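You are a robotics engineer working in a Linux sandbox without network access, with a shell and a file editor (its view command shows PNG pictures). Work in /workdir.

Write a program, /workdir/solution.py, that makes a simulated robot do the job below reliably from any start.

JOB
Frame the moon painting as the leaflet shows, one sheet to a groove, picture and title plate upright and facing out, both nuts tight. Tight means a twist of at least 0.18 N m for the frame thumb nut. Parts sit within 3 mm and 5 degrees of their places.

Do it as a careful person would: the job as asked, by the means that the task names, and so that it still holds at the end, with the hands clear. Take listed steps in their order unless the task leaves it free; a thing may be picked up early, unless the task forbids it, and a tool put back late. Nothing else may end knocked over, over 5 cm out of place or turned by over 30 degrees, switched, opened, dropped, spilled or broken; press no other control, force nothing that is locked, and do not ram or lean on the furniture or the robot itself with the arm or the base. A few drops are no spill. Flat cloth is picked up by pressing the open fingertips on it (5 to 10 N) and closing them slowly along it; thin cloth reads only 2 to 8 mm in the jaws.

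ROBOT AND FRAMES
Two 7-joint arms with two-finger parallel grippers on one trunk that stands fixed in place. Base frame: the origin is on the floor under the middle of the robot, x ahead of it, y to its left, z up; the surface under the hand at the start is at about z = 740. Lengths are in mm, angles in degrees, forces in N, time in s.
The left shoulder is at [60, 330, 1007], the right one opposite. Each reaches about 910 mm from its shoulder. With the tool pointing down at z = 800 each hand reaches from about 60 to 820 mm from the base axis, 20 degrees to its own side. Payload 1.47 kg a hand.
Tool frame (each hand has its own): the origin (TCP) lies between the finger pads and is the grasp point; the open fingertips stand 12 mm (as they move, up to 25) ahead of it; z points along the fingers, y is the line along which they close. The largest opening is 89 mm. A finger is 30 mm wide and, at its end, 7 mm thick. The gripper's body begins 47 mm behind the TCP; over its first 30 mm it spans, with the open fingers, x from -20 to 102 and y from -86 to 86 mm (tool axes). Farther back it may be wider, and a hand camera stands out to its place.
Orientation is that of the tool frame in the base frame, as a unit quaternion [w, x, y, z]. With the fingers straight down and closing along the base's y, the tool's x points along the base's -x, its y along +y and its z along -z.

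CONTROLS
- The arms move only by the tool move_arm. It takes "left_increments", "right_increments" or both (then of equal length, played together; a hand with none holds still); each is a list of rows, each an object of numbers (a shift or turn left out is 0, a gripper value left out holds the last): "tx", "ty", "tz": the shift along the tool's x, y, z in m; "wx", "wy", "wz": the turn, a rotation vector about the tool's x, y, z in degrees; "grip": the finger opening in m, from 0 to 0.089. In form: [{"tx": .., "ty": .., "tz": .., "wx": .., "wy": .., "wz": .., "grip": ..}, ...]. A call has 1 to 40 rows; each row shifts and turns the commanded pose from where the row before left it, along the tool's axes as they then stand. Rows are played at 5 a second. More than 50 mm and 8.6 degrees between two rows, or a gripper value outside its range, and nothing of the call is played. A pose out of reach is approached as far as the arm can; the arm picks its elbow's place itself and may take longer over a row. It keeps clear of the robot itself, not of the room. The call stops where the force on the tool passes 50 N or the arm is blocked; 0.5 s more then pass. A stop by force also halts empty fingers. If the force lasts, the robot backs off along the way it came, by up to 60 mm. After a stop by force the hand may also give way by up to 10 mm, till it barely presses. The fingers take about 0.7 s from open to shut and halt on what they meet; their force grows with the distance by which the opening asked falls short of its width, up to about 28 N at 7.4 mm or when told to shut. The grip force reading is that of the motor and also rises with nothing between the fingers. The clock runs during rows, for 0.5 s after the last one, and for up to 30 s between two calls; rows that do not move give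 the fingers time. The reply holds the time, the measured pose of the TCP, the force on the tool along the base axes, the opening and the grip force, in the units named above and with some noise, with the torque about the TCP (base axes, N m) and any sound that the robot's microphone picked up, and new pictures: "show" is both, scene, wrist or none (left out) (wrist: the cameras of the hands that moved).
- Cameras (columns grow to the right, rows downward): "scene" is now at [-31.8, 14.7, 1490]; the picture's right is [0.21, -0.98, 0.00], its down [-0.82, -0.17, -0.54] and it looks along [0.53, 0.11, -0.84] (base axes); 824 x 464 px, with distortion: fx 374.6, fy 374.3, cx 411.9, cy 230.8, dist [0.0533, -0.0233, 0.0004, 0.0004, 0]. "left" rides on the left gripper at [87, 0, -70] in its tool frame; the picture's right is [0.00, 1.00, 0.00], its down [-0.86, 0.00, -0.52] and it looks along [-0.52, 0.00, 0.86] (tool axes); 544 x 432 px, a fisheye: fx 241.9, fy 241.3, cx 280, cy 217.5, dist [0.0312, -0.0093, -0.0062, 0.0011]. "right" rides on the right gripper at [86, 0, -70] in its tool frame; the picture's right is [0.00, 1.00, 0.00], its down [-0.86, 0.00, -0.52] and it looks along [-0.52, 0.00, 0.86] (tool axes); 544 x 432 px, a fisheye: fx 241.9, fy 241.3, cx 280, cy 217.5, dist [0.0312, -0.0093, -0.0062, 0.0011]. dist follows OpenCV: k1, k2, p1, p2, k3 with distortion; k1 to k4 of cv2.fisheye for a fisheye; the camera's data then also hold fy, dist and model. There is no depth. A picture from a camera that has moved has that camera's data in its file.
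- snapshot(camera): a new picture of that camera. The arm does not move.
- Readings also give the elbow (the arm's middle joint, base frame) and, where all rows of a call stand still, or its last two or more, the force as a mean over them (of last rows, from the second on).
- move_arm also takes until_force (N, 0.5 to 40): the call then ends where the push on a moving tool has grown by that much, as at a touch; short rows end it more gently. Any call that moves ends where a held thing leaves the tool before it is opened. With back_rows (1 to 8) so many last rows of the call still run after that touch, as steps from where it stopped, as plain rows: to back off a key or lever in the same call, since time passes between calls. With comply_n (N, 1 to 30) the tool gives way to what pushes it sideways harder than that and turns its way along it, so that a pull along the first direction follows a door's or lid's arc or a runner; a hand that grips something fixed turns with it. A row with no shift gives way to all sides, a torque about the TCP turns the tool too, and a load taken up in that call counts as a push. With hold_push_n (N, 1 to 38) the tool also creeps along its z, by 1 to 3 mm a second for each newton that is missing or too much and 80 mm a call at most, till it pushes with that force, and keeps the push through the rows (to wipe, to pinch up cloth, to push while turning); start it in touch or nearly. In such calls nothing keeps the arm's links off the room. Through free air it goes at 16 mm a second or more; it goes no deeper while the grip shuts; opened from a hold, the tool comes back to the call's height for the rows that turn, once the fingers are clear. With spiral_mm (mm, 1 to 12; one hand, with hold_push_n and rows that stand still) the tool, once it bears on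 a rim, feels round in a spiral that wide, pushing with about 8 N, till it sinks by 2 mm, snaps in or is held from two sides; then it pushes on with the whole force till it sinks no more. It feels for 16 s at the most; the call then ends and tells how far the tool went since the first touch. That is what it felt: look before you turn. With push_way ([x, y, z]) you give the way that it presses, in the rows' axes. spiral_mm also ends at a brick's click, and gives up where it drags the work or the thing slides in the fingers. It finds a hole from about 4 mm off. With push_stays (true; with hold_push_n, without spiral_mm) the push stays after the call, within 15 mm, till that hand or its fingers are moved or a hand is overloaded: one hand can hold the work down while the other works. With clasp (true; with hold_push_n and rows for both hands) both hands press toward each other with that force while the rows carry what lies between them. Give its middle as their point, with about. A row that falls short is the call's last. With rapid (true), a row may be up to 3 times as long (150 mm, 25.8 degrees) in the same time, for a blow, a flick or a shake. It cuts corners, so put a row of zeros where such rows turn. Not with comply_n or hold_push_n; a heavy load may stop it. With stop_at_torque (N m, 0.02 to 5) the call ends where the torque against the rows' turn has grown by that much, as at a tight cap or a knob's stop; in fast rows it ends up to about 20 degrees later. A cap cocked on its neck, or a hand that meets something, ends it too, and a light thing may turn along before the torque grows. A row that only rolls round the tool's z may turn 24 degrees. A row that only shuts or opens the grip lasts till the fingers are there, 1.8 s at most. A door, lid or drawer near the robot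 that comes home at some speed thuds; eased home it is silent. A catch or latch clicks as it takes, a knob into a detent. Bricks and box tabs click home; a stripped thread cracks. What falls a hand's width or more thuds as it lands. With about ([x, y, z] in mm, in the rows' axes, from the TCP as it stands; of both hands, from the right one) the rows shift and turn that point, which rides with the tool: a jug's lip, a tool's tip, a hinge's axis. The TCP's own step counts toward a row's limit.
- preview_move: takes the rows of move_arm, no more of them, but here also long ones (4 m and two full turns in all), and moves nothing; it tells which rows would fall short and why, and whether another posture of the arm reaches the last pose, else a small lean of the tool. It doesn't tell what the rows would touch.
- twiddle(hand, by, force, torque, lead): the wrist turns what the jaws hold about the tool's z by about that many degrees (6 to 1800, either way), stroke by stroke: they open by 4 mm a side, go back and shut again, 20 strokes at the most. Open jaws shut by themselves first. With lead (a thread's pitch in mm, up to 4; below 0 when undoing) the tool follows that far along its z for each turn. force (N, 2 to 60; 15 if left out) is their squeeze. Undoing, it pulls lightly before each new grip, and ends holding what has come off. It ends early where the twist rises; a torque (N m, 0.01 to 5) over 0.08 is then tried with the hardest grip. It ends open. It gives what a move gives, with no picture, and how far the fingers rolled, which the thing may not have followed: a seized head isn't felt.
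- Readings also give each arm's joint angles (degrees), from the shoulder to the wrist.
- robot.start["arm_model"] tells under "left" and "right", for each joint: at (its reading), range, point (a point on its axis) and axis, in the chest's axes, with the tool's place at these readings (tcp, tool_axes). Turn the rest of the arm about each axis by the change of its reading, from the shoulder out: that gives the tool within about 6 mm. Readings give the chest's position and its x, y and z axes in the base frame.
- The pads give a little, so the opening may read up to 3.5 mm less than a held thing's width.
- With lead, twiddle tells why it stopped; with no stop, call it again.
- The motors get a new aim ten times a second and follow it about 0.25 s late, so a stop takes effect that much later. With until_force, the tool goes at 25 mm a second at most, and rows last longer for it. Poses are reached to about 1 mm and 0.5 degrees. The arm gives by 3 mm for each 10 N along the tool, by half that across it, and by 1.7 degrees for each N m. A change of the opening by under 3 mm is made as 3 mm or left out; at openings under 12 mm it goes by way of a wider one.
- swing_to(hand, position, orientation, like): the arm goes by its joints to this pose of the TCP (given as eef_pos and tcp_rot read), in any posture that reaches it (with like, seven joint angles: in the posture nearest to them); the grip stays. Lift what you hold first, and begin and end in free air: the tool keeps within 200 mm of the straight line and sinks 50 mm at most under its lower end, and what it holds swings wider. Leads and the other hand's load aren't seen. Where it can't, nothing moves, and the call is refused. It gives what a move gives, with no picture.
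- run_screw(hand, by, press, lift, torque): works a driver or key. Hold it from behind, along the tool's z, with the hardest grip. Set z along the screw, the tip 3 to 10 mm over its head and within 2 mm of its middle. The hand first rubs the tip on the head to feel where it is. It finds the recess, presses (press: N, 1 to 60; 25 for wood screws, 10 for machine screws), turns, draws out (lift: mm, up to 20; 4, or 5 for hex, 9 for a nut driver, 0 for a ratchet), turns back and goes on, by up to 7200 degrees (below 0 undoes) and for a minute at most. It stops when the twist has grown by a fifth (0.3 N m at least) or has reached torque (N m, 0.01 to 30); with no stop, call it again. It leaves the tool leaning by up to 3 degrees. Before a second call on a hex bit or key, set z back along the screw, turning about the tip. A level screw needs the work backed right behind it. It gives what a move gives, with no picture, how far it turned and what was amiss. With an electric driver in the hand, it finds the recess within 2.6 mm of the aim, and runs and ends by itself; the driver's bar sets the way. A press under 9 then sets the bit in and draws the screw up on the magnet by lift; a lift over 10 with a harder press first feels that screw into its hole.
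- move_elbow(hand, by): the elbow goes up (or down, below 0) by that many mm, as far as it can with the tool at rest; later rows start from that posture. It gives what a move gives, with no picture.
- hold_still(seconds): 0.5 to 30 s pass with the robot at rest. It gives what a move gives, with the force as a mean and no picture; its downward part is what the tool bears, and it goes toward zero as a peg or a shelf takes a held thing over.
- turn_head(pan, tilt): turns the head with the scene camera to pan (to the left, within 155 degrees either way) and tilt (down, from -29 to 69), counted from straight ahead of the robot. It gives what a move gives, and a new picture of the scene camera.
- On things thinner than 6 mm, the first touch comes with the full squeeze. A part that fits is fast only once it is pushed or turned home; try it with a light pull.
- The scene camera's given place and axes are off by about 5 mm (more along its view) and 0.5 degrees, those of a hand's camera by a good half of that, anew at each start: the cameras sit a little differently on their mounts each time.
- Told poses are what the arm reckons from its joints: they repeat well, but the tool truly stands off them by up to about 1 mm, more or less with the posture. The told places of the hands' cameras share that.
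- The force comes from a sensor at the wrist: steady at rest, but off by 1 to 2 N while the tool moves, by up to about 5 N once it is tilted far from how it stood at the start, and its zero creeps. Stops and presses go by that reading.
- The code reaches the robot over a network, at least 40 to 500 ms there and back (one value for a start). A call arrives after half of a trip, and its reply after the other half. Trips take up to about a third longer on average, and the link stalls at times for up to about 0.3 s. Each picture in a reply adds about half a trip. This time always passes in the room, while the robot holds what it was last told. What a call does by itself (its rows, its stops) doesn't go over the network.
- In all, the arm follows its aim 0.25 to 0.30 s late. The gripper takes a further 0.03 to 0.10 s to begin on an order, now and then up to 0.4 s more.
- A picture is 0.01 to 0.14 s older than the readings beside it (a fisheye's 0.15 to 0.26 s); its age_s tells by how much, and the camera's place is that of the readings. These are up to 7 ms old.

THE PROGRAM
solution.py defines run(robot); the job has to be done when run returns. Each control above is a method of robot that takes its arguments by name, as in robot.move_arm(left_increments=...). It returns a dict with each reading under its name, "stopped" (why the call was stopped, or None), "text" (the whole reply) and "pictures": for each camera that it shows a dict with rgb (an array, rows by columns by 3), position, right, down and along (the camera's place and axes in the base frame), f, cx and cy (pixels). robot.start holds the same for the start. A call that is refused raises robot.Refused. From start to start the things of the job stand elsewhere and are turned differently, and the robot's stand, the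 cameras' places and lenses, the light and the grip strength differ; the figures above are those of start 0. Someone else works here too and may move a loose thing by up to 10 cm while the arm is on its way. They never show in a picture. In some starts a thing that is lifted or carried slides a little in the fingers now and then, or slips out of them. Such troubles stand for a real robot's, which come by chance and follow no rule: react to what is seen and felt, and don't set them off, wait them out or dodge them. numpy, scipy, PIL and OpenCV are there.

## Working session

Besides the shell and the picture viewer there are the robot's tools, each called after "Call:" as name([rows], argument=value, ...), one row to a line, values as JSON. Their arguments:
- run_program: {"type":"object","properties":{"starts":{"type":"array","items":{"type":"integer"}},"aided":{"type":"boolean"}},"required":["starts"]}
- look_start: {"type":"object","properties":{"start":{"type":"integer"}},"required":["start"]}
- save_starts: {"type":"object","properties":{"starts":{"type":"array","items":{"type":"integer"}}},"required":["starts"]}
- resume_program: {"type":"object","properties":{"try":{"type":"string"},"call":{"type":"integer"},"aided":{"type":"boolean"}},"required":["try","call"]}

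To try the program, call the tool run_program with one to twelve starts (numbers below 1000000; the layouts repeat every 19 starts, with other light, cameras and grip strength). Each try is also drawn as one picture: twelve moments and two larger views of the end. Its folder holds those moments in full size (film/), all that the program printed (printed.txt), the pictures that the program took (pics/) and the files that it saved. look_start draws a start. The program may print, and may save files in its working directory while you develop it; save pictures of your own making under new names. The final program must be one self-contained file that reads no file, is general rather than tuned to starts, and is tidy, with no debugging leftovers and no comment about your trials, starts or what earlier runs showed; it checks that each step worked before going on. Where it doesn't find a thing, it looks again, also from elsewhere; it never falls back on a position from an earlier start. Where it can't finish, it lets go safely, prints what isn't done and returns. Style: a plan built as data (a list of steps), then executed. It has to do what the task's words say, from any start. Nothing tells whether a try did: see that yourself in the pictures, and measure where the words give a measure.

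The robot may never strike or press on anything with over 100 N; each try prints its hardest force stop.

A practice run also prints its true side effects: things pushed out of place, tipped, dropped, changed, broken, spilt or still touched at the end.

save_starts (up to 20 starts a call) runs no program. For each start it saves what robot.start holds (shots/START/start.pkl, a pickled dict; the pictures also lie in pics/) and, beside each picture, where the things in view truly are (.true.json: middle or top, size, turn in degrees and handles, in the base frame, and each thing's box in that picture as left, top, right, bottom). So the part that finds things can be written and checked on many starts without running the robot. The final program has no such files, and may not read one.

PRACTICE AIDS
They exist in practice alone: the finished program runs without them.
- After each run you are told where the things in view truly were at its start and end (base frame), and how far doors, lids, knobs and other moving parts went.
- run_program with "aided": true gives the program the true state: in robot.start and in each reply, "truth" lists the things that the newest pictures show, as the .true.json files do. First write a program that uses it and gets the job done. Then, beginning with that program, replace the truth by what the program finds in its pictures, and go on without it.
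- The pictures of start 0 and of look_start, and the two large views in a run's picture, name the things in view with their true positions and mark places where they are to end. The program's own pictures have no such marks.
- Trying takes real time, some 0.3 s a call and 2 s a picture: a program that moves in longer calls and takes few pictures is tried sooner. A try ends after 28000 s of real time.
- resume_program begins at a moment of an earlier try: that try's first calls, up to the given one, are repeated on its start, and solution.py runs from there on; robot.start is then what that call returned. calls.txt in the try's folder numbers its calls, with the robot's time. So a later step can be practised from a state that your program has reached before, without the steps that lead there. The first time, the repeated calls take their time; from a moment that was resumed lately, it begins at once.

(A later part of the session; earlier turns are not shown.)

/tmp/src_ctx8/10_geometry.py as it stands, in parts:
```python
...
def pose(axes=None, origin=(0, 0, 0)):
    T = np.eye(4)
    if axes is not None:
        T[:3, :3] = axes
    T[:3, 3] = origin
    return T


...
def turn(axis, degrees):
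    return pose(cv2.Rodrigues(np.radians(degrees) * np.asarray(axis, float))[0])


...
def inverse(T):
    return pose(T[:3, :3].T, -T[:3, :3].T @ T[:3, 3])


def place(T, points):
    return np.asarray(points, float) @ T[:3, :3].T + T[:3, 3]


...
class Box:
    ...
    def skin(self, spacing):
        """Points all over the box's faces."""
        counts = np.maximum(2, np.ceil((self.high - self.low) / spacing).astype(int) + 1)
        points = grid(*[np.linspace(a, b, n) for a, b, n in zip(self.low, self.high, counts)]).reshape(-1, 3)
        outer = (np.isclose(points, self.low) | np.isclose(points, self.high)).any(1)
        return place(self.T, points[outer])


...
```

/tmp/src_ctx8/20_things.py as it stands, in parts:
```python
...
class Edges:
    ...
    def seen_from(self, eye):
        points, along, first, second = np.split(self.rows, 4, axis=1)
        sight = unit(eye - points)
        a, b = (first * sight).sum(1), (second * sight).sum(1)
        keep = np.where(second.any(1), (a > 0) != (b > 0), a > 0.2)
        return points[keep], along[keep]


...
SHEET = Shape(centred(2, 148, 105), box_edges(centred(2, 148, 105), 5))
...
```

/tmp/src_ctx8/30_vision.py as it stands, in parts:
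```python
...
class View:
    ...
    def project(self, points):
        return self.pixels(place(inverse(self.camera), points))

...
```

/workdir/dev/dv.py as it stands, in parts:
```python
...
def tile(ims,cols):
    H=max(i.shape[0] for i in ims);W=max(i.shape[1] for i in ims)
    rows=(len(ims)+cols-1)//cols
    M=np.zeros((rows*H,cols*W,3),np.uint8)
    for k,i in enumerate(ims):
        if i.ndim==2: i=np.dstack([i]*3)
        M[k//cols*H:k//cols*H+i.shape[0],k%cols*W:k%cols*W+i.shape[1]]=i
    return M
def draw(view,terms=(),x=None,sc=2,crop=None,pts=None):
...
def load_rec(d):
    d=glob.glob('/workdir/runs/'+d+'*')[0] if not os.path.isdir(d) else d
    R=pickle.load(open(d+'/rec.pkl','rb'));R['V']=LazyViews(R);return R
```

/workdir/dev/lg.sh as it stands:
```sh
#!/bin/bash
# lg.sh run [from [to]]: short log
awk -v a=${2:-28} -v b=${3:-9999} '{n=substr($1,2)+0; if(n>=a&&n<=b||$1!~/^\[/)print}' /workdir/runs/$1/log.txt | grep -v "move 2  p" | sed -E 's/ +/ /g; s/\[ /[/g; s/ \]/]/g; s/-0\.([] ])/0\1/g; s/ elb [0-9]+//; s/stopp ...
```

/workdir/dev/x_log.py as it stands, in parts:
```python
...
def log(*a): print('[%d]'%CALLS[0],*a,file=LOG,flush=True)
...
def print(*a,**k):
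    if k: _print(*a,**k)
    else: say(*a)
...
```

```bash
cd /workdir/dev && cat > t_pane.py <<'EOF'
from dv import *
R=load_rec('035_start48');B=R['board'];V=R['V']
fl=[r for r in R['rec'] if r['who']=='flat' and r['name']=='pane'][0]
vs=[V[n] for n in fl['views']]
t=[t for t in vs[0].truth if t['name']=='acrylic pane'];print(t)
t=t[0];G=pose(None,t['centre'])@turn(Z,t['yaw']+90)@turn(Y,90)
print((inverse(B)@G)[:3,3])
ims=[]
for v in vs:
    u=v.project(G[:3,3]).astype(int);u0,v0=np.clip(u[0]-100,0,344),np.clip(u[1]-80,0,272)
    ims.append(draw(v,sc=2,crop=(u0,v0,u0+200,v0+160),pts=place(G,SHEET.skin(200))))
cv2.imwrite('/tmp/a.png',tile(ims,3))
EOF
python3 t_pane.py
```

```text
[{'name': 'acrylic pane', 'centre': [596.0, -37.0, 770.0], 'size': [148.0, 2.0, 105.0], 'yaw': 179.0, 'tilt': 90, 'foot_top_z': [743.0, 797.0]}]
[ 115.42 -165.51   18.46]
```

View /tmp/a.png

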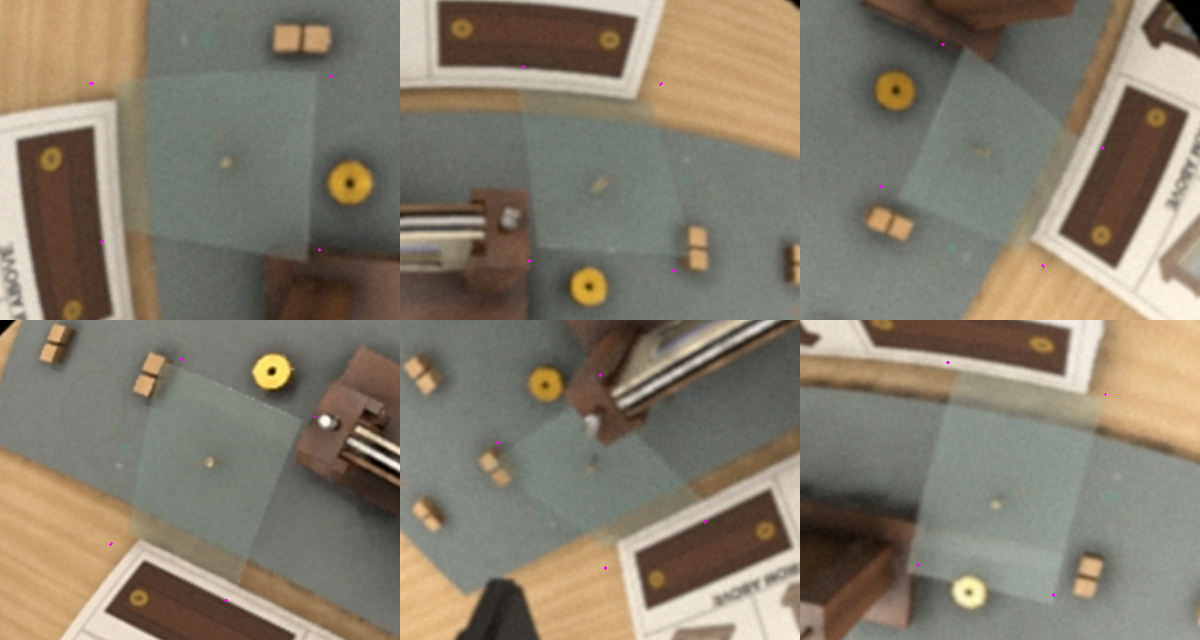

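```bash
cd /workdir && grep -E "DROP|SAY|FLAT|NO MOVE|TAKE|sight|TOUCH|ORIENT|held" runs/035_start51/log.txt | awk '{n=substr($1,2)+0; if(n>=60)print}' | sed -E 's/ +/ /g; s/\[ /[/g; s/ elb [0-9]+//; s/stopped in row/row/' | cut -c1-150 | head -90
```

```text
[63] TAKE backing board left lean 0>0 slant 0 op 28 w 2 cost 0.0 at [57. 290.8 56.5] tilt 3 to [48.3 -0.9 73.9] t0 cpu 27
[73] DROP backing board 6 8 [59.9 290. 225.9]
[73] SAY backing board: INJECTED; looking again.
[99] FLAT backing board True v [24, 22, 23, 25, 33, 27] at [10. 291.4 25.1] normal 10 err [0.7 -0.9 0.2] tilt 100/80
[113] FLAT backing board True v [34, 35, 36, 37] at [10.1 291.4 25.5] normal 10 err [0.8 -0.8 0.5] tilt 100/80
[113] NO MOVE backing board 4
[113] TAKE backing board left lean 51>0 slant 40 op 23 w 2 cost 4.6 at [10.1 291.4 25.5] tilt 80 to [59.6 290.6 77.9] t90 cpu 43
[117] sight SHEET v [38] sup 0.94 n 80 d [-0.3 -0.1 0.1] 0.2 err [0.5 -0.9 0.7] tilt 80.0/80
[123] held v 39 sup 0.94 n 81 x1 d [0. -0.5 -0. ] [0.2 0. 0.2] err [0.3 -5.8 1.5] tilt 89.8/95
[125] t357 l move 23 until_=3 p [464.1 456.1 926. ] F [-0.4 0.3 0.2] T [-0.03, -0.05, 0.01] op 2.4 row 14: TOUCH 
[161] FLAT backing board False v [40, 41, 42, 43] at [57.3 290. 79.3] normal 90 err [3.9 -8.2 3.4] tilt 90/93
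[161] SAY backing board: the backing board is not where it was; looking again.
[187] FLAT backing board True v [46, 44, 45, 47, 55, 49] at [53.8 297.8 75. ] normal 85 stand err [0.6 -0.4 -0.9] tilt 93/93
[201] FLAT backing board True v [56, 57, 58, 59] at [53.6 297.6 76.3] normal 85 stand err [0.4 -0.6 0.4] tilt 93/93
[201] TAKE backing board left lean 45>45 slant 0 op 26 w 2 cost 1.2 at [53.6 297.6 76.3] tilt 87 to [59.6 290.8 56.5] t180 cpu 62
[208] t564 l move 10 until_=5 p [458.9 407.7 927.1] F [-0.8 0.7 -0.1] T [-0.08, -0.06, -0.09] op 25.7 row 7: TOUCH 
[208] SAY backing board: the backing board is not free to be gripped; looking again.
[235] FLAT backing board True v [64, 62, 63, 65, 73, 67] at [53.8 297.8 75.3] normal 85 stand err [0.6 -0.4 -0.7] tilt 93/93
[250] FLAT backing board True v [74, 75, 76, 77] at [53.5 297.5 76.3] normal 85 stand err [0.3 -0.6 0.4] tilt 93/93
[250] TAKE backing board left lean 45>45 slant 0 op 26 w 2 cost 0.9 at [53.5 297.5 76.3] tilt 87 to [59.6 290.8 56.5] t0 cpu 78
[257] t708 l move 9 until_=5 p [460.9 519.1 930.5] F [-0.3 0.6 -0.4] T [-0.09, -0.06, 0.07] op 26.0 row 5: TOUCH 
[257] SAY backing board: the backing board is not free to be gripped; looking again.
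[284] FLAT backing board True v [82, 80, 81, 83, 91, 85] at [53.8 297.9 75.1] normal 85 stand err [0.6 -0.3 -0.8] tilt 93/93
[298] FLAT backing board True v [92, 93, 94, 95] at [53.6 297.4 76.3] normal 85 stand err [0.4 -0.7 0.4] tilt 93/93
[300] TAKE backing board left lean 45>45 slant 0 op 26 w 2 cost 0.9 at [53.6 297.4 76.3] tilt 87 to [59.6 290.8 56.5] t0 cpu 95
[307] t855 l move 9 until_=5 p [461.3 519.6 932.2] F [-0.3 0.7 1. ] T [-0.12, 0.0, 0.06] op 25.7 row 5: TOUCH 
[307] SAY backing board: the backing board is not free to be gripped; looking again.
[334] FLAT backing board True v [100, 98, 99, 101, 109, 103] at [53.6 297.6 75.7] normal 85 stand err [0.4 -0.6 -0.2] tilt 92/93
[349] FLAT backing board True v [110, 111, 112, 113] at [53.5 297.6 76.3] normal 85 stand err [0.3 -0.6 0.4] tilt 93/93
[349] TAKE backing board left lean 46>45 slant 10 op 16 w 2 cost 1.9 at [53.5 297.6 76.3] tilt 87 to [59.6 290.8 56.5] t180 cpu 110
[356] t1000 l move 10 until_=5 p [465.5 408.2 912.3] F [0.1 0.7 -0.2] T [-0.04, 0.01, -0.03] op 15.1 row 10: TOUCH 
[356] SAY backing board: the backing board is not free to be gripped; looking again.
[383] FLAT backing board True v [118, 116, 117, 119, 127, 121] at [53.8 298.4 75.1] normal 85 stand err [0.6 0.3 -0.8] tilt 93/93
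[397] FLAT backing board True v [128, 129, 130, 131] at [53.5 298. 76.5] normal 85 stand err [0.3 -0.1 0.6] tilt 93/93
[397] TAKE backing board left lean 48>45 slant 20 op 19 w 2 cost 2.9 at [53.5 298. 76.5] tilt 87 to [59.6 290.8 56.5] t180 cpu 127
[408] held v 134 sup 0.92 n 100 x1 d [-0. -0.3 -0. ] [0.3 0. -0.2] err [0.3 1.7 3.2] tilt 0.4/3
[410] t1146 l move 23 until_=3 p [465.2 532.8 879.7] F [-0.4 0.6 -1.2] T [-0.12, -0.07, 0.08] op 2.4 row 9: TOUCH 
[433] FLAT backing board True v [135, 136, 137, 138] at [60.1 290. 56.8] normal 90 stand err [0.7 -0.3 0.9] tilt 0/0
[433] TAKE backing board left lean 0>0 slant 0 op 28 w 2 cost 0.0 at [60.1 290. 56.8] tilt 0 to [48.7 -1.8 73.8] t0 cpu 130
[445] held v 141 sup 0.95 n 100 x1 d [-0. -0.2 -0. ] [0.3 0. -0.2] err [-0.3 -1.5 0.7] tilt 0.3/0
[446] t1223 l move 34 until_=3.5 p [441.4 165.4 998.1] F [-0.5 0.7 -0.9] T [-0.12, -0.08, 0.03] op 2.4 row 5: TOUCH 
[450] held v 142 sup 0.94 n 97 x1 d [-0. -0.1 -0. ] [0.1 0. -0.1] err [-0.3 -1. 0.3] tilt 0.2/0
[454] TAKE painting left lean 0>0 slant 0 op 28 w 2 cost 0.0 at [-42.1 -289.2 56.1] tilt 2 to [41.7 -2. 74. ] t0 cpu 130
[464] DROP painting 5 8 [-41. -289.8 205.6]
[464] SAY painting: INJECTED; looking again.
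[490] FLAT painting True v [154, 152, 155, 153, 157, 149] at [-94.4 -289.5 21.7] normal 12 err [2.3 -0.5 1.8] tilt 82/98
[506] FLAT painting True v [158, 159, 160, 161] at [-95.6 -289.4 21.1] normal 12 err [1.2 -0.4 1.2] tilt 82/98
[506] ORIENT painting [] tilt 98/98 facing -0.1
[507] TAKE painting right lean 48>0 slant 50 op 27 w 2 cost 7.5 at [-95.6 -289.4 21.1] tilt 98 to [-40. -290.2 56.6] t0 cpu 146
[510] sight SHEET v [162] sup 0.96 n 82 d [0.3 0. 0.3] 0.3 err [1.5 -0.4 1.5] tilt 82.4/98
[517] held v 163 sup 0.62 n 46 x1 d [0. -1. -0.] [0.2 -0. 0. ] err [1.4 4. -2.2] tilt 0.2/6
[519] t1429 r move 23 until_=3 p [353.8 -63.3 887.3] F [0.5 2.3 0.4] T [-0.3, 0.09, 0.0] op 2.4 row 10: TOUCH 
[548] FLAT painting True v [164, 165, 166, 167] at [-44. -294.3 63.4] normal 86 err [2.6 -1.3 0.5] tilt 7/8
[548] ORIENT painting [0.55] tilt 7/8 facing 1.0
[549] TAKE painting left lean 7>0 slant 0 op 28 w 2 cost 0.0 at [-44. -294.3 63.4] tilt 7 to [42.2 -1.8 73.9] t0 cpu 149
[552] sight SHEET v [168] sup 0.76 n 96 d [-0.4 0.2 -0. ] 0.3 err [2.2 -1.1 0.4] tilt 7.5/8
[559] held v 169 sup 0.90 n 100 x1 d [-0. -0.2 -0. ] [0.4 0. -0.1] err [0.5 -2. -0.4] tilt 0.6/0
[563] TAKE mount left lean 0>0 slant 0 op 28 w 2 cost 0.0 at [-42.4 290.9 56.2] tilt 2 to [35.5 -1.4 73.9] t0 cpu 150
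[575] held v 173 sup 0.76 n 94 x1 d [-0. 0. -0.] [0.2 -0. -0. ] err [1.1 -0.5 0.2] tilt 0.2/0
[576] t1576 l move 34 until_=3.5 p [429.8 164.9 998.3] F [-0.4 0.8 0.1] T [-0.14, -0.08, 0.03] op 2.4 row 6: TOUCH 
[580] held v 174 sup 0.88 n 86 x1 d [0. -0.3 -0. ] [0.3 0. 0. ] err [0.9 -0.5 0.5] tilt 0.1/0
[581] t1582 l move 34 until_=3.5 p [429.9 165.1 998.4] F [-0.2 0.9 -0.1] T [-0.13, -0.04, 0.03] op 2.4 row 5: TOUCH 
[585] held v 175 sup 0.90 n 84 x1 d [0. -0. -0.] [0. 0. 0.] err [0.9 -0.4 0.2] tilt 0.0/1
[586] t1588 l move 34 until_=3.5 p [430.1 164.7 998.3] F [-0.5 0.9 -0.1] T [-0.12, -0.07, 0.03] op 2.4 row 5: TOUCH 
[590] held v 176 sup 0.96 n 79 x1 d [0. 0. -0.] [0. 0. 0.] err [0.9 -0.2 -0.2] tilt 0.0/0
[594] TAKE pane left lean 0>0 slant 0 op 28 w 2 cost 0.0 at [62.3 -291.3 57.1] tilt 3 to [29. -1.6 74. ] t0 cpu 150
[606] held v 180 sup 0.77 n 100 x1 d [0. 0. 0.] [-0. 0. -0.] err [-0.4 -1. -0.2] tilt 0.1/0
[610] TAKE rail left lean 0>0 slant 0 op 64 w 40 cost 0.0 at [-85.1 0.2 6.8] tilt 0 to [38.8 -1.6 134.9] t0 cpu 151
[613] sight RAIL v [182] sup 0.91 n 146 d [-0.7 0.2 0. ] 0.0 err [-0.2 -0.9 -0.1] tilt 0.0/0
[616] sight RAIL v [183] sup 0.96 n 113 d [-0.2 0.2 0.1] 0.0 err [-0.3 -0.7 0.1] tilt 0.0/0
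[621] held v 184 sup 0.76 n 118 x1 d [-0.7 -0.1 0.5] [-0. 0.2 0.1] err [0.3 -0.4 -0.9] tilt 0.2/0
[623] t1660 l move 13 until_=3.5 p [432.2 162.2 932.4] F [-0.3 1. 0.2] T [-0.11, -0.05, 0.05] op 40.0 row 6: TOUCH 
[625] t1665 l move 3 hold_p=6.0 spiral=2.5 p [432.3 163.6 921.1] F [-0.2 0.6 0. ] T [-0.08, -0.04, 0.04] op 40.0 row 3: it sank and bears again, or is
[626] t1667 l move 6 until_=10 p [432.2 163.9 913.8] F [0. 1.2 -1.1] T [-0.1, -0.05, 0.02] op 40.0 row 6: TOUCH 
[629] held v 185 sup 0.81 n 135 x1 d [-0.2 0.1 -1.1] [-0. 4.1 -0. ] err [-0.3 -0.6 0.1] tilt 3.9/5
[631] held v 186 sup 0.76 n 135 x1 d [0.4 0. -0.3] [0. 0.2 0. ] err [-0.1 -1.1 0.3] tilt 0.4/1
[633] t1680 l move 13 until_=3.5 p [432. 162. 906.3] F [-0.4 1. 0.1] T [-0.03, -0.01, 0.04] op 40.0 row 13: TOUCH 
[636] TAKE nut left lean 0>0 slant 0 op 46 w 26 cost 0.0 at [-149.3 58.4 7.1] tilt 0 to [39.4 81.8 155.1] t0 cpu 155
[639] sight NUT v [188] sup 0.72 n 74 d [-0.4 -0.1 -0. ] 0.0 err [0.2 -0.7 0.1] tilt 0.0/0
[642] sight NUT v [189] sup 0.73 n 74 d [-0.4 -0.1 0. ] 0.0 err [-0.2 -0.9 0.2] tilt 0.0/0
[647] held v 190 sup 0.70 n 71 x1 d [-0.6 -0.3 0. ] [-0. 0.3 0. ] err [-0. -0.8 -0.2] tilt 0.5/1
[648] t1709 l move 7 until_=3.5 p [436.8 247.1 932.1] F [-0.1 1. -1. ] T [-0.14, -0.02, 0.04] op 25.7 row 7: TOUCH 
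[663] TAKE nut left lean 0>0 slant 0 op 46 w 26 cost 0.0 at [-20.2 165.4 6.9] tilt 0 to [38.9 -85.5 155.1] t0 cpu 157
[665] sight NUT v [194] sup 0.80 n 74 d [-0.2 -0.1 -0. ] 0.0 err [0.8 -0.3 -0. ] tilt 0.0/0
[668] sight NUT v [195] sup 0.65 n 74 d [-0.3 0.1 0.1] 0.0 err [0.5 -0.2 0. ] tilt 0.0/0
[673] held v 196 sup 0.73 n 74 x1 d [-0.6 -0.2 -0. ] [0. 0. 0.] err [0.7 -0.1 0.2] tilt 0.1/1
[674] t1902 l move 7 until_=3.5 p [429.3 79.8 932.9] F [0.4 0.8 -0.3] T [-0.15, 0.05, 0.05] op 26.0 row 6: TOUCH 
[678] held v 197 sup 0.70 n 74 x1 d [-0.5 0. -0. ] [0. -0.1 -0. ] err [0.6 0. 0.6] tilt 0.1/1
[679] t1908 l move 7 until_=3.5 p [429.4 81.2 931.2] F [0.3 0.8 -1.2] T [-0.11, 0.04, 0.05] op 26.0 row 7: TOUCH 
[710] FLAT plate True v [201, 202, 203, 204] at [-115.1 -189.7 15.5] normal 88 stand err [0.7 -1.3 0.6] tilt 2/0
```

```bash
cd /workdir && grep -E "DROP|SAY|FLAT|NO MOVE|TAKE|LOWER|ORIENT|BEARS" runs/035_start52/log.txt | awk '{n=substr($1,2)+0; if(n>=60)print}' | sed -E 's/ +/ /g; s/\[ /[/g; s/ elb [0-9]+//; s/stopped in row/row/' | cut -c1-150 | head -90
```

```text
[60] LOWER side True aim [0. -0.] at [1.3 0.8 -0.3] turn [0.2 -0.2 -0.1]
[63] TAKE backing board left lean 0>0 slant 0 op 28 w 2 cost 0.0 at [57.3 290.2 56.5] tilt 3 to [47.9 0. 74. ] t0 cpu 31
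[76] LOWER backing board True aim [0. 0.] at [-0.3 -0.4 13.9] turn [0.2 0. 0.2]
[80] TAKE painting right lean 0>0 slant 0 op 28 w 2 cost 0.0 at [-43.4 -290.3 56.8] tilt 4 to [41.2 0.3 74.1] t0 cpu 32
[90] DROP painting 10 8 [-12.9 -194. 245. ]
[90] SAY painting: INJECTED; looking again.
[118] FLAT painting True v [34, 32, 35, 31, 33, 29] at [21.3 -204.7 33.3] normal 36 err [-0.7 -1. 0.3] tilt 54/54
[133] FLAT painting True v [38, 39, 40, 41] at [21.4 -204.6 33.7] normal 36 err [-0.5 -1. 0.6] tilt 54/54
[133] ORIENT painting [0.52, 0.5, 0.5, 0.48] tilt 54/54 facing 0.6
[134] TAKE painting right lean 24>0 slant 30 op 19 w 2 cost 3.4 at [21.4 -204.6 33.7] tilt 54 to [-40.2 -290.5 56.4] t0 cpu 47
[165] FLAT painting True v [44, 45, 46, 47] at [-44.1 -289.7 57.4] normal 84 stand err [-1.3 -0.9 0.4] tilt 6/5
[165] ORIENT painting [0.54] tilt 6/5 facing 1.0
[165] TAKE painting right lean 0>0 slant 0 op 28 w 2 cost 0.0 at [-44.1 -289.7 57.4] tilt 6 to [41. -0.4 73.9] t0 cpu 50
[178] LOWER painting True aim [0. -0.] at [-0.5 0.3 14. ] turn [0.1 -0.2 0.1]
[182] TAKE mount left lean 0>0 slant 0 op 28 w 2 cost 0.0 at [-42. 290.3 56.9] tilt 1 to [34.3 -0.5 74. ] t0 cpu 51
[192] DROP mount 3 8 [-40.9 289.9 165.9]
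[192] SAY mount: INJECTED; looking again.
[219] FLAT mount True v [56, 54, 57, 55, 63, 59] at [-101.9 289.8 11.2] normal 8 err [0.5 -0.2 1.2] tilt 82/99
[232] FLAT mount True v [66, 67, 68, 69] at [-102.2 290. 10.7] normal 9 err [0.2 -0. 0.7] tilt 81/99
[232] TAKE mount left lean 41>0 slant 40 op 23 w 2 cost 4.6 at [-102.2 290. 10.7] tilt 81 to [-40.3 290.3 56.7] t0 cpu 67
[263] FLAT mount True v [72, 73, 74, 75] at [-37.6 289.9 58.3] normal 87 stand err [-0.2 -0.3 1.3] tilt 3/177
[263] TAKE mount left lean 0>0 slant 0 op 28 w 2 cost 0.0 at [-37.6 289.9 58.3] tilt 3 to [34.6 -0.3 73.8] t0 cpu 70
[276] LOWER mount True aim [-0. 0.] at [-0.1 -0.2 14. ] turn [-0. -0. 0.1]
[280] TAKE pane right lean 0>0 slant 0 op 28 w 2 cost 0.0 at [62.8 -289.9 56. ] tilt 3 to [28.2 0.2 73.9] t0 cpu 71
[293] LOWER pane False aim [0. 0.] at [-0.7 0.4 107.2] turn [0. -0.1 -0. ]
[294] BEARS -7 [-0.2, -0.2, 4.4, -0.03, 0.05, 0.0]
[298] LOWER pane False aim [0. 0.1] at [0.3 0.1 107.2] turn [-0. -0.1 -0.1]
[299] BEARS -52 [-0.4, 0.1, 3.4, -0.18, 0.0, 0.0]
[303] LOWER pane False aim [0.9 1.2] at [1.6 1.8 106.6] turn [0.3 -0.3 -0.1]
[304] BEARS 74 [-0.4, -0.4, 1.8, 0.13, 0.0, 0.02]
[308] LOWER pane False aim [-0.9 -0.2] at [-1.2 0.1 107.2] turn [-0. 0.1 0.1]
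[310] BEARS 80 [-0.4, -0.1, 1.9, 0.15, -0.01, 0.02]
[314] LOWER pane False aim [0. -1.6] at [-0. -0.9 107. ] turn [0.3 0.1 -0. ]
[316] BEARS 53 [-0.3, -0.6, 2.6, 0.14, 0.01, 0.01]
[320] LOWER pane False aim [0. -2.7] at [0.6 -2. 107.1] turn [0.2 0.2 -0.2]
[323] BEARS 86 [-0.3, -0.6, 3.2, 0.28, 0.01, 0.01]
[327] LOWER pane False aim [1.5 -4.1] at [1.5 -3.3 106.1] turn [-0.1 -0.3 0.3]
[329] BEARS -44 [-0.1, 0.5, 2.7, -0.11, -0.02, 0.0]
[333] LOWER pane False aim [-1.5 -3.2] at [-0.8 -2.6 107.5] turn [-0.1 -0. -0.2]
[335] BEARS 69 [0.4, -0.7, 2.4, 0.17, 0.01, -0.02]
[336] SAY pane: the pane does not go in; looking again.
[337] SAY pane: it slipped out of the right hand; looking again.
[365] FLAT pane True v [98, 96, 97, 99, 95, 101] at [119.4 -285.1 8.1] normal 10 err [-0.7 -1.7 -0.9] tilt 100/100
[378] FLAT pane True v [102, 103, 104, 105] at [119.2 -284.5 9.5] normal 10 err [-1. -1.1 0.4] tilt 100/100
[378] TAKE pane right lean 40>0 slant 40 op 23 w 2 cost 4.6 at [119.2 -284.5 9.5] tilt 80 to [-40. -291.4 56.4] t0 cpu 86
[416] FLAT pane True v [108, 109, 110, 111] at [-43.8 -293.1 57.3] normal 85 stand err [-0. -1.3 0.3] tilt 5/175
[416] TAKE pane right lean 0>0 slant 0 op 28 w 2 cost 0.0 at [-43.8 -293.1 57.3] tilt 5 to [28.1 -0.3 73.8] t0 cpu 89
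[429] LOWER pane False aim [-0. 0.] at [-0.1 1.4 106.4] turn [0. 0. -0.]
[431] BEARS 81 [-0.2, -0.1, 2.1, 0.17, 0.03, 0.02]
[435] LOWER pane False aim [-0. -1.4] at [0.5 -1.6 106.6] turn [-0.1 -0. -0.1]
[437] BEARS -83 [-0.1, 0.3, 2.2, -0.18, 0.01, 0.0]
[441] LOWER pane True aim [0.9 0. ] at [0.8 0.4 13.4] turn [-0.1 -0. -0.1]
[445] TAKE rail left lean 0>0 slant 0 op 64 w 40 cost 0.0 at [-91.1 -40.3 6.8] tilt 0 to [37.6 -0.5 134.9] t0 cpu 90
[460] LOWER rail True aim [-0. 0.] at [0.7 -0.5 -0.5] turn [-0.7 -0. -0.1]
[463] TAKE nut left lean 0>0 slant 0 op 46 w 26 cost 0.0 at [-69. 91.2 7.1] tilt 0 to [37.1 83.8 155. ] t0 cpu 93
[475] LOWER nut True aim [0. -0.] at [0.8 -0.7 1.5] turn [-0.1 -0.1 -0. ]
[489] TAKE nut left lean 0>0 slant 0 op 46 w 26 cost 0.0 at [145.8 -8.8 6.8] tilt 0 to [37.8 -82.7 155.1] t0 cpu 95
[497] SAY right nut: it slipped out of the left hand; looking again.
[526] TAKE nut left lean 0>0 slant 0 op 46 w 26 cost 0.0 at [151. -5.8 7. ] tilt 0 to [37.9 -82.6 154.9] t0 cpu 98
[538] LOWER nut True aim [0. 0.] at [0.5 0. 0.5] turn [0.1 -0.2 0.1]
[567] FLAT plate True v [148, 149, 150, 151] at [-114.8 -191.5 15.9] normal 88 stand err [-0.7 -1.5 -0.1] tilt 2/0
[567] ORIENT plate [0.18] tilt 2/0 facing 1.0
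[567] TAKE plate right lean 30>30 slant 0 op 80 w 60 cost 0.0 at [-114.8 -191.5 15.9] tilt 2 to [-1.1 0. 27.1] t0 cpu 101
[576] DROP plate 8 7 [-121. -135.5 159.4]
[576] SAY title plate: INJECTED; looking again.
[603] ORIENT plate [0.11, 0.09, 0.0, 0.05, 0.14, 0.13, 0.13] tilt 0/0 facing -1.0
[617] FLAT plate True v [166, 167, 168, 169] at [-134.4 -156.1 11.4] normal 88 err [-1.2 -2. -0.7] tilt 2/0
[617] ORIENT plate [0.21] tilt 2/0 facing 1.0
[618] TAKE plate right lean 32>30 slant 0 op 80 w 60 cost 0.0 at [-134.4 -156.1 11.4] tilt 2 to [-1.9 0.5 26.9] t0 cpu 106
[630] LOWER plate True aim [-0. 0.] at [0.3 0.5 -0. ] turn [0.1 -0. 0.1]
```

```bash
cd /workdir && W=170 dev/lg.sh 035_start52 286 338 | grep -v "foot/.* d \[[^]]*\] [1-4]\.[0-9] err" | grep -v "sup 0.[0-4]" | cut -c1-140; sed -n 334,339p runs/035_start52/all.txt | cut -c1-150
```

```text
[287] t764 r move 7 until_=5 p [442.5 -186.3 871.5] F [0.4 0.5 0.] T [-0.05, 0.09, 0.01] op 27.8 
[291] t773 r move 3 until_=4 p [412.2 104.6 1004.4] F [0.3 0.7 -0.4] T [-0.08, 0.07, 0.02] op 2.2 
[292] foot/line_up FOOT v [82] sup 0.97 n 189 d [-1. -0.2 0] 0.3 err [-1.4 -0.4 -1.1] tilt 0.0/0
[292] held v 82 sup 0.65 n 89 x1 d [0 0.7 0] [-0.1 0 0.2] err [1.1 -3.1 -1.] tilt 0.1/0
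[293] t776 r move 34 until_=3.5 p [410.4 104.6 996.3] F [0.2 0.2 0.1] T [-0.04, 0.08, 0.02] op 2.2 row 6: TOUCH 
[293] LOWER pane False aim [0. 0.] at [-0.7 0.4 107.2] turn [0. -0.1 0]
[294] BEARS -7 [-0.2, -0.2, 4.4, -0.03, 0.05, 0.0]
[296] t779 r move 3 until_=4 p [410.7 104.4 1004.] F [0.2 0.4 -0.5] T [-0.04, 0.07, 0.01] op 2.2 
[297] foot/line_up FOOT v [83] sup 0.96 n 189 d [0.1 -0.5 0] 0.0 err [-1.3 -0.9 -1.] tilt 0.0/0
[297] held v 83 sup 0.80 n 89 x1 d [0 0 0.] [0. 0 0.] err [1.5 -2.6 -1.3] tilt 0.0/0
[298] t782 r move 34 until_=3.5 p [411.5 103.8 996.3] F [-0.1 0.9 0.6] T [-0.12, 0.02, 0.01] op 2.2 row 6: TOUCH 
[298] LOWER pane False aim [0. 0.1] at [0.3 0.1 107.2] turn [0 -0.1 -0.1]
[299] BEARS -52 [-0.4, 0.1, 3.4, -0.18, 0.0, 0.0]
[301] t785 r move 3 until_=4 p [411.5 103.7 1003.7] F [0. 0.4 -0.5] T [-0.04, 0.04, 0.01] op 2.2 
[302] foot/line_up FOOT v [84] sup 0.96 n 189 d [0.2 -0.1 0] 0.0 err [-1.1 -0.9 -1.] tilt 0.0/0
[302] held v 84 sup 0.65 n 90 x1 d [0 0 0] [0 0 0.] err [1.5 -3. -1.4] tilt 0.1/0
[303] t787 r move 34 until_=3.5 p [412.9 105.1 995.7] F [0.3 0.5 0.] T [-0.03, 0.07, 0.0] op 2.2 row 6: TOUCH 
[303] LOWER pane False aim [0.9 1.2] at [1.6 1.8 106.6] turn [0.3 -0.3 -0.1]
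[304] BEARS 74 [-0.4, -0.4, 1.8, 0.13, 0.0, 0.02]
[306] t791 r move 3 until_=4 p [411.4 103. 1004.1] F [0.1 0.2 -0.5] T [-0.02, 0.05, 0.0] op 2.2 
[307] foot/line_up FOOT v [85] sup 0.95 n 189 d [0.2 -0.2 0] 0.1 err [-0.9 -1.2 -1.] tilt 0.0/0
[307] held v 85 sup 0.71 n 89 x1 d [0 0. 0.] [0.1 0. 0.1] err [1.2 -2.8 -1.] tilt 0.4/0
[308] t793 r move 34 until_=3.5 p [410.6 103.5 996.3] F [0.3 0.5 0.] T [-0.02, 0.08, 0.01] op 2.2 row 6: TOUCH 
[308] LOWER pane False aim [-0.9 -0.2] at [-1.2 0.1 107.2] turn [0 0.1 0.1]
[310] BEARS 80 [-0.4, -0.1, 1.9, 0.15, -0.01, 0.02]
[312] t797 r move 3 until_=4 p [412.2 103.2 1003.9] F [0.3 0.4 -0.5] T [-0.04, 0.08, 0.02] op 2.2 
[313] foot/line_up FOOT v [86] sup 0.91 n 189 d [-0.3 0.4 0.] 0.0 err [-1.2 -0.8 -1.] tilt 0.0/0
[313] held v 86 sup 0.70 n 86 x1 d [0 0.5 0.] [0.2 0. 0.3] err [2.2 -2.5 -0.6] tilt 0.4/0
[314] t800 r move 34 until_=3.5 p [410.7 102.7 996.2] F [0.1 0.3 0.] T [-0.01, 0.06, 0.01] op 2.2 row 6: TOUCH 
[314] LOWER pane False aim [0. -1.6] at [0 -0.9 107.] turn [0.3 0.1 0]
[316] BEARS 53 [-0.3, -0.6, 2.6, 0.14, 0.01, 0.01]
[318] t804 r move 3 until_=4 p [410.3 103.7 1004.1] F [0.2 0.3 -0.3] T [-0.04, 0.06, 0.01] op 2.2 
[319] foot/line_up FOOT v [87] sup 0.97 n 189 d [0. 0.1 0] 0.0 err [-1.2 -0.6 -1.1] tilt 0.0/0
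[319] held v 87 sup 0.65 n 85 x1 d [0 0.1 0.] [0.2 0 0.2] err [2. -2.9 -1.5] tilt 0.3/0
[320] t807 r move 34 until_=3.5 p [411.2 101.7 996.2] F [0.1 0. -0.1] T [0.03, 0.08, 0.02] op 2.2 row 6: TOUCH 
[320] LOWER pane False aim [0. -2.7] at [0.6 -2. 107.1] turn [0.2 0.2 -0.2]
[323] BEARS 86 [-0.3, -0.6, 3.2, 0.28, 0.01, 0.01]
[325] t812 r move 3 until_=4 p [410.3 103.5 1003.4] F [0.3 0.5 -0.4] T [-0.06, 0.07, 0.01] op 2.2 
[326] foot/line_up FOOT v [88] sup 0.96 n 189 d [0 0. 0] 0.0 err [-1.3 -0.6 -1.1] tilt 0.0/0
[326] held v 88 sup 0.76 n 85 x1 d [0. -0.1 0.] [0.1 0 0] err [1.7 -2.6 -1.7] tilt 0.3/1
[327] t815 r move 34 until_=3.5 p [411.5 100.8 995.2] F [0.3 0.6 0.4] T [-0.09, 0.09, 0.0] op 2.2 row 6: TOUCH 
[327] LOWER pane False aim [1.5 -4.1] at [1.5 -3.3 106.1] turn [-0.1 -0.3 0.3]
[329] BEARS -44 [-0.1, 0.5, 2.7, -0.11, -0.02, 0.0]
[331] t819 r move 3 until_=4 p [410.3 104. 1004.4] F [0.3 0.4 -0.4] T [-0.04, 0.08, 0.01] op 2.2 
[332] foot/line_up FOOT v [89] sup 0.97 n 189 d [0. -0.3 0] 0.0 err [-1.2 -1. -1.1] tilt 0.0/0
[332] held v 89 sup 0.82 n 84 x1 d [0 0.8 0] [-0.2 0. 0.4] err [2.3 -2.6 -1.1] tilt 0.4/1
[333] t822 r move 34 until_=3.5 p [408.9 101. 996.6] F [0.5 0.1 0.1] T [0.06, 0.1, 0.0] op 2.2 row 5: TOUCH 
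[333] LOWER pane False aim [-1.5 -3.2] at [-0.8 -2.6 107.5] turn [-0.1 0 -0.2]
[335] BEARS 69 [0.4, -0.7, 2.4, 0.17, 0.01, -0.02]
[336] SAY pane: the pane does not go in; looking again.
[337] t828 r move 21 p [441. -186.6 1027.1] F [0.3 0.4 0.] T [-0.04, 0.07, 0.01] op 0.0 row 15: the held thing left the tool 
[337] SAY pane: it slipped out of the right hand; looking again.
334 r follow bearing_point 2 [408.8, 101.0, 996.5] [0.13, -0.25, -89.03] [12.0, 21.0, 47.0, 92.0, -16.0, 74.0, -29.0]
335 r follow bearing_point 2 [408.1, 100.7, 996.5] [0.25, -0.13, -89.03] [12.0, 21.0, 47.0, 93.0, -16.0, 73.0, -29.0]
336 r follow move 1 [408.0, 100.4, 1002.7] [-0.0, -0.38, -89.03] [12.0, 21.0, 47.0, 91.0, -16.0, 75.0, -29.0]
337 r follow travel 21 [441.0, -186.6, 1027.1] [0.25, -0.13, -88.54] [-9.0, -16.0, 26.0, 122.0, 7.0, 72.0, -77.0]
338 r follow travel 17 [280.7, -571.1, 1097.2] [0.14, -0.0, -129.69] [-31.0, -30.0, -12.0, 123.0, -6.0, 87.0, -92.0]
339 l follow travel 14 [355.5, 374.3, 1020.4] [0.12, -0.24, 69.89] [36.0, -44.0, -33.0, 139.0, -23.0, 82.0, -95.0]
```

```bash
cd /workdir/dev && cat > t_sheetstat.py <<'EOF'
import glob,re,sys,numpy as np
np.set_printoptions(precision=1,suppress=True)
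def nums(s): return np.array([float(x) for x in s.split()])
rows={}
for d in sorted(glob.glob('/workdir/runs/03[2-9]*')+glob.glob('/workdir/runs/04*')):
    try: L=open(d+'/log.txt').read().split('\n')
    except: continue
    foot=None;tries=[];name=None;fb=0;last=-1
    for l in L:
        if 'TAKE' in l:
            if name and tries: rows.setdefault(name,[]).append((d[-11:],hand,tries))
            m=re.search(r'TAKE (backing board|painting|mount|pane) (\w)',l);name=m and m[1];hand=m and m[2];tries=[]
        elif 'foot/line_up' in l and 'err' in l:
            n=l.split()[0];s=float(re.search(r'sup ([\d.]+)',l)[1])
            if n!=last or s>fb+0.03: foot=nums(re.search(r'err \[([^\]]*)\]',l)[1]);fb=s;last=n
        elif 'held v' in l and 'err' in l: held=nums(re.search(r'err \[([^\]]*)\]',l)[1]);hs=float(re.search(r'sup ([\d.]+)',l)[1])
        elif 'LOWER' in l and name:
            at=nums(re.search(r' at \[([^\]]*)\]',l)[1]);tries.append(('True' in l,(held-foot)[:2],at[:2],hs))
for n,r in rows.items():
    print(n,len(r),'tries',[len(t[2]) for t in r])
    e=np.array([np.mean([q[1] for q in t[2]],0) for t in r]);print('  mean',e.mean(0),'sd',e.std(0))
    for t in r:
        if len(t[2])>2: print('    ',t[0],t[1],'rel err',np.mean([q[1] for q in t[2]],0),'sup %.2f'%t[2][0][3],' '.join(('%s%s'%('+' if q[0] else '',q[2])).replace('[ ','[') for q in t[2]))
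EOF
python3 t_sheetstat.py; cat > /tmp/v.py <<'EOF'
import sys;sys.path.insert(0,'/workdir/dev')
from dv import *
R=load_rec('035_start52');V=R['V']
ims=[]
for r in R['rec']:
    if r['who']=='sight_held' and r['views'][0] in (48,49,50,82) and r['name']=='SHEET':
        v=V[r['views'][0]];pts,_=SHEET.edges.at(r['R']).seen_from(v.eye)
        ims.append(draw(v,sc=3,crop=(200,60,360,330),pts=pts[::3]))
        if v.n==82: ims.append(draw(v,sc=3,crop=(200,60,360,330)))
cv2.imwrite('/tmp/a.png',tile(ims,3))
EOF
python3 /tmp/v.py
```

```text
backing board 19 tries [1, 1, 1, 2, 4, 1, 2, 2, 2, 2, 1, 1, 1, 4, 1, 1, 1, 2, 1]
  mean [-0.5  0.3] sd [0.6 0.7]
     033_start42 l rel err [-0.1  0.7] sup 0.81 [0.9 -0.1] [0.  0.5] [1.  -2.3] +[-1.2  0.3]
     034_start45 l rel err [0.7 0.4] sup 0.83 [0.9 0.2] [0.2 -2.2] [1.8 -0.9] +[-0.1 -0.8]
painting 18 tries [1, 1, 1, 1, 1, 1, 1, 4, 4, 1, 1, 5, 1, 1, 1, 1, 1, 1]
  mean [-0.5 -0.4] sd [0.6 0.8]
     033_start50 l rel err [-0.6 -0.1] sup 0.59 [0.7 0. ] [0.6 -0.2] [1.3 0.5] +[-0.5  0.9]
     033_start53 l rel err [-2.   1.1] sup 0.82 [1.3 0.3] [-0.  -1.7] [1.4 0.6] +[-0.8 -0.8]
     034_start44 l rel err [ 0.2 -0.8] sup 0.92 [0.3 -0.3] [0.8 0.3] [1.8 0.9] [-0.5  2.3] +[0.6 1.5]
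mount 18 tries [7, 1, 3, 2, 2, 1, 6, 1, 5, 1, 1, 1, 1, 1, 1, 1, 4, 1]
  mean [-0.3  0.2] sd [0.7 0.8]
     032_start38 r rel err [ 1.4 -0.3] sup 0.74 [0.4 0. ] [0.1 1.2] [1.  -0.5] [-1.3  1.8] [0.4 0.5] [-0.2  2.1] +[0.5 2.3]
     033_start39 l rel err [-1.1  0.2] sup 0.87 [1.5 0.2] [0.3 1.8] +[-0.2  0.4]
     033_start46 l rel err [-1.5  0. ] sup 0.70 [0.6 0.4] [-0.1 -1.7] [1.1 -0.4] [-0.4 -1.1] [-0.1  1.2] +[-0.4 -0.6]
     033_start53 l rel err [-1.9  1.7] sup 0.73 [0.8 -0.2] [0.4 -1.8] [1.3 1.3] [-0.7 -2. ] +[-0.7 -0.4]
     035_start51 l rel err [0.4 0.5] sup 0.76 [0.9 0.2] [0.9 -0.2] [1.1 -0.4] +[0.  0.2]
pane 18 tries [2, 1, 4, 1, 2, 1, 1, 4, 8, 1, 1, 4, 4, 2, 1, 1, 8, 3]
  mean [-0.3 -0.2] sd [1.2 0.8]
     033_start39 l rel err [-1.2  0.1] sup 0.91 [0.7 0. ] [0.6 -1. ] [1.  0.4] +[-0.9 -1.2]
     033_start50 l rel err [-0.8 -0.1] sup 0.72 [0.3 -0.3] [0.6 1.7] [1.2 1.7] +[-0.7  1.8]
     033_start53 l rel err [-2.3 -0.1] sup 0.60 [0.4 0.2] [0.2 -0.9] [1.  -3.2] [-0.6 -4. ] [-0.4 -3.3] [0.2 -4. ] [2.  -3.3] +[-2.  -2.4]
     034_start44 l rel err [ 0.1 -1. ] sup 0.96 [0.4 0.2] [-0.2 -1.9] [1.2 0.1] +[-0.9 -0.8]
     034_start45 l rel err [-0.9  0.5] sup 0.88 [0.7 -0.2] [0.3 -1. ] [1.  0.2] +[-0.5  1.8]
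     035_start52 r rel err [ 2.9 -2. ] sup 0.65 [-0.7  0.4] [0.3 0.1] [1.6 1.8] [-1.2  0.1] [-0.  -0.9] [0.6 -2. ] [1.5 -3.3] [-0.8 -2.6]
     035_start52 r rel err [ 2.4 -2.4] sup 0.62 [-0.1  1.4] [0.5 -1.6] +[0.8 0.4]
```

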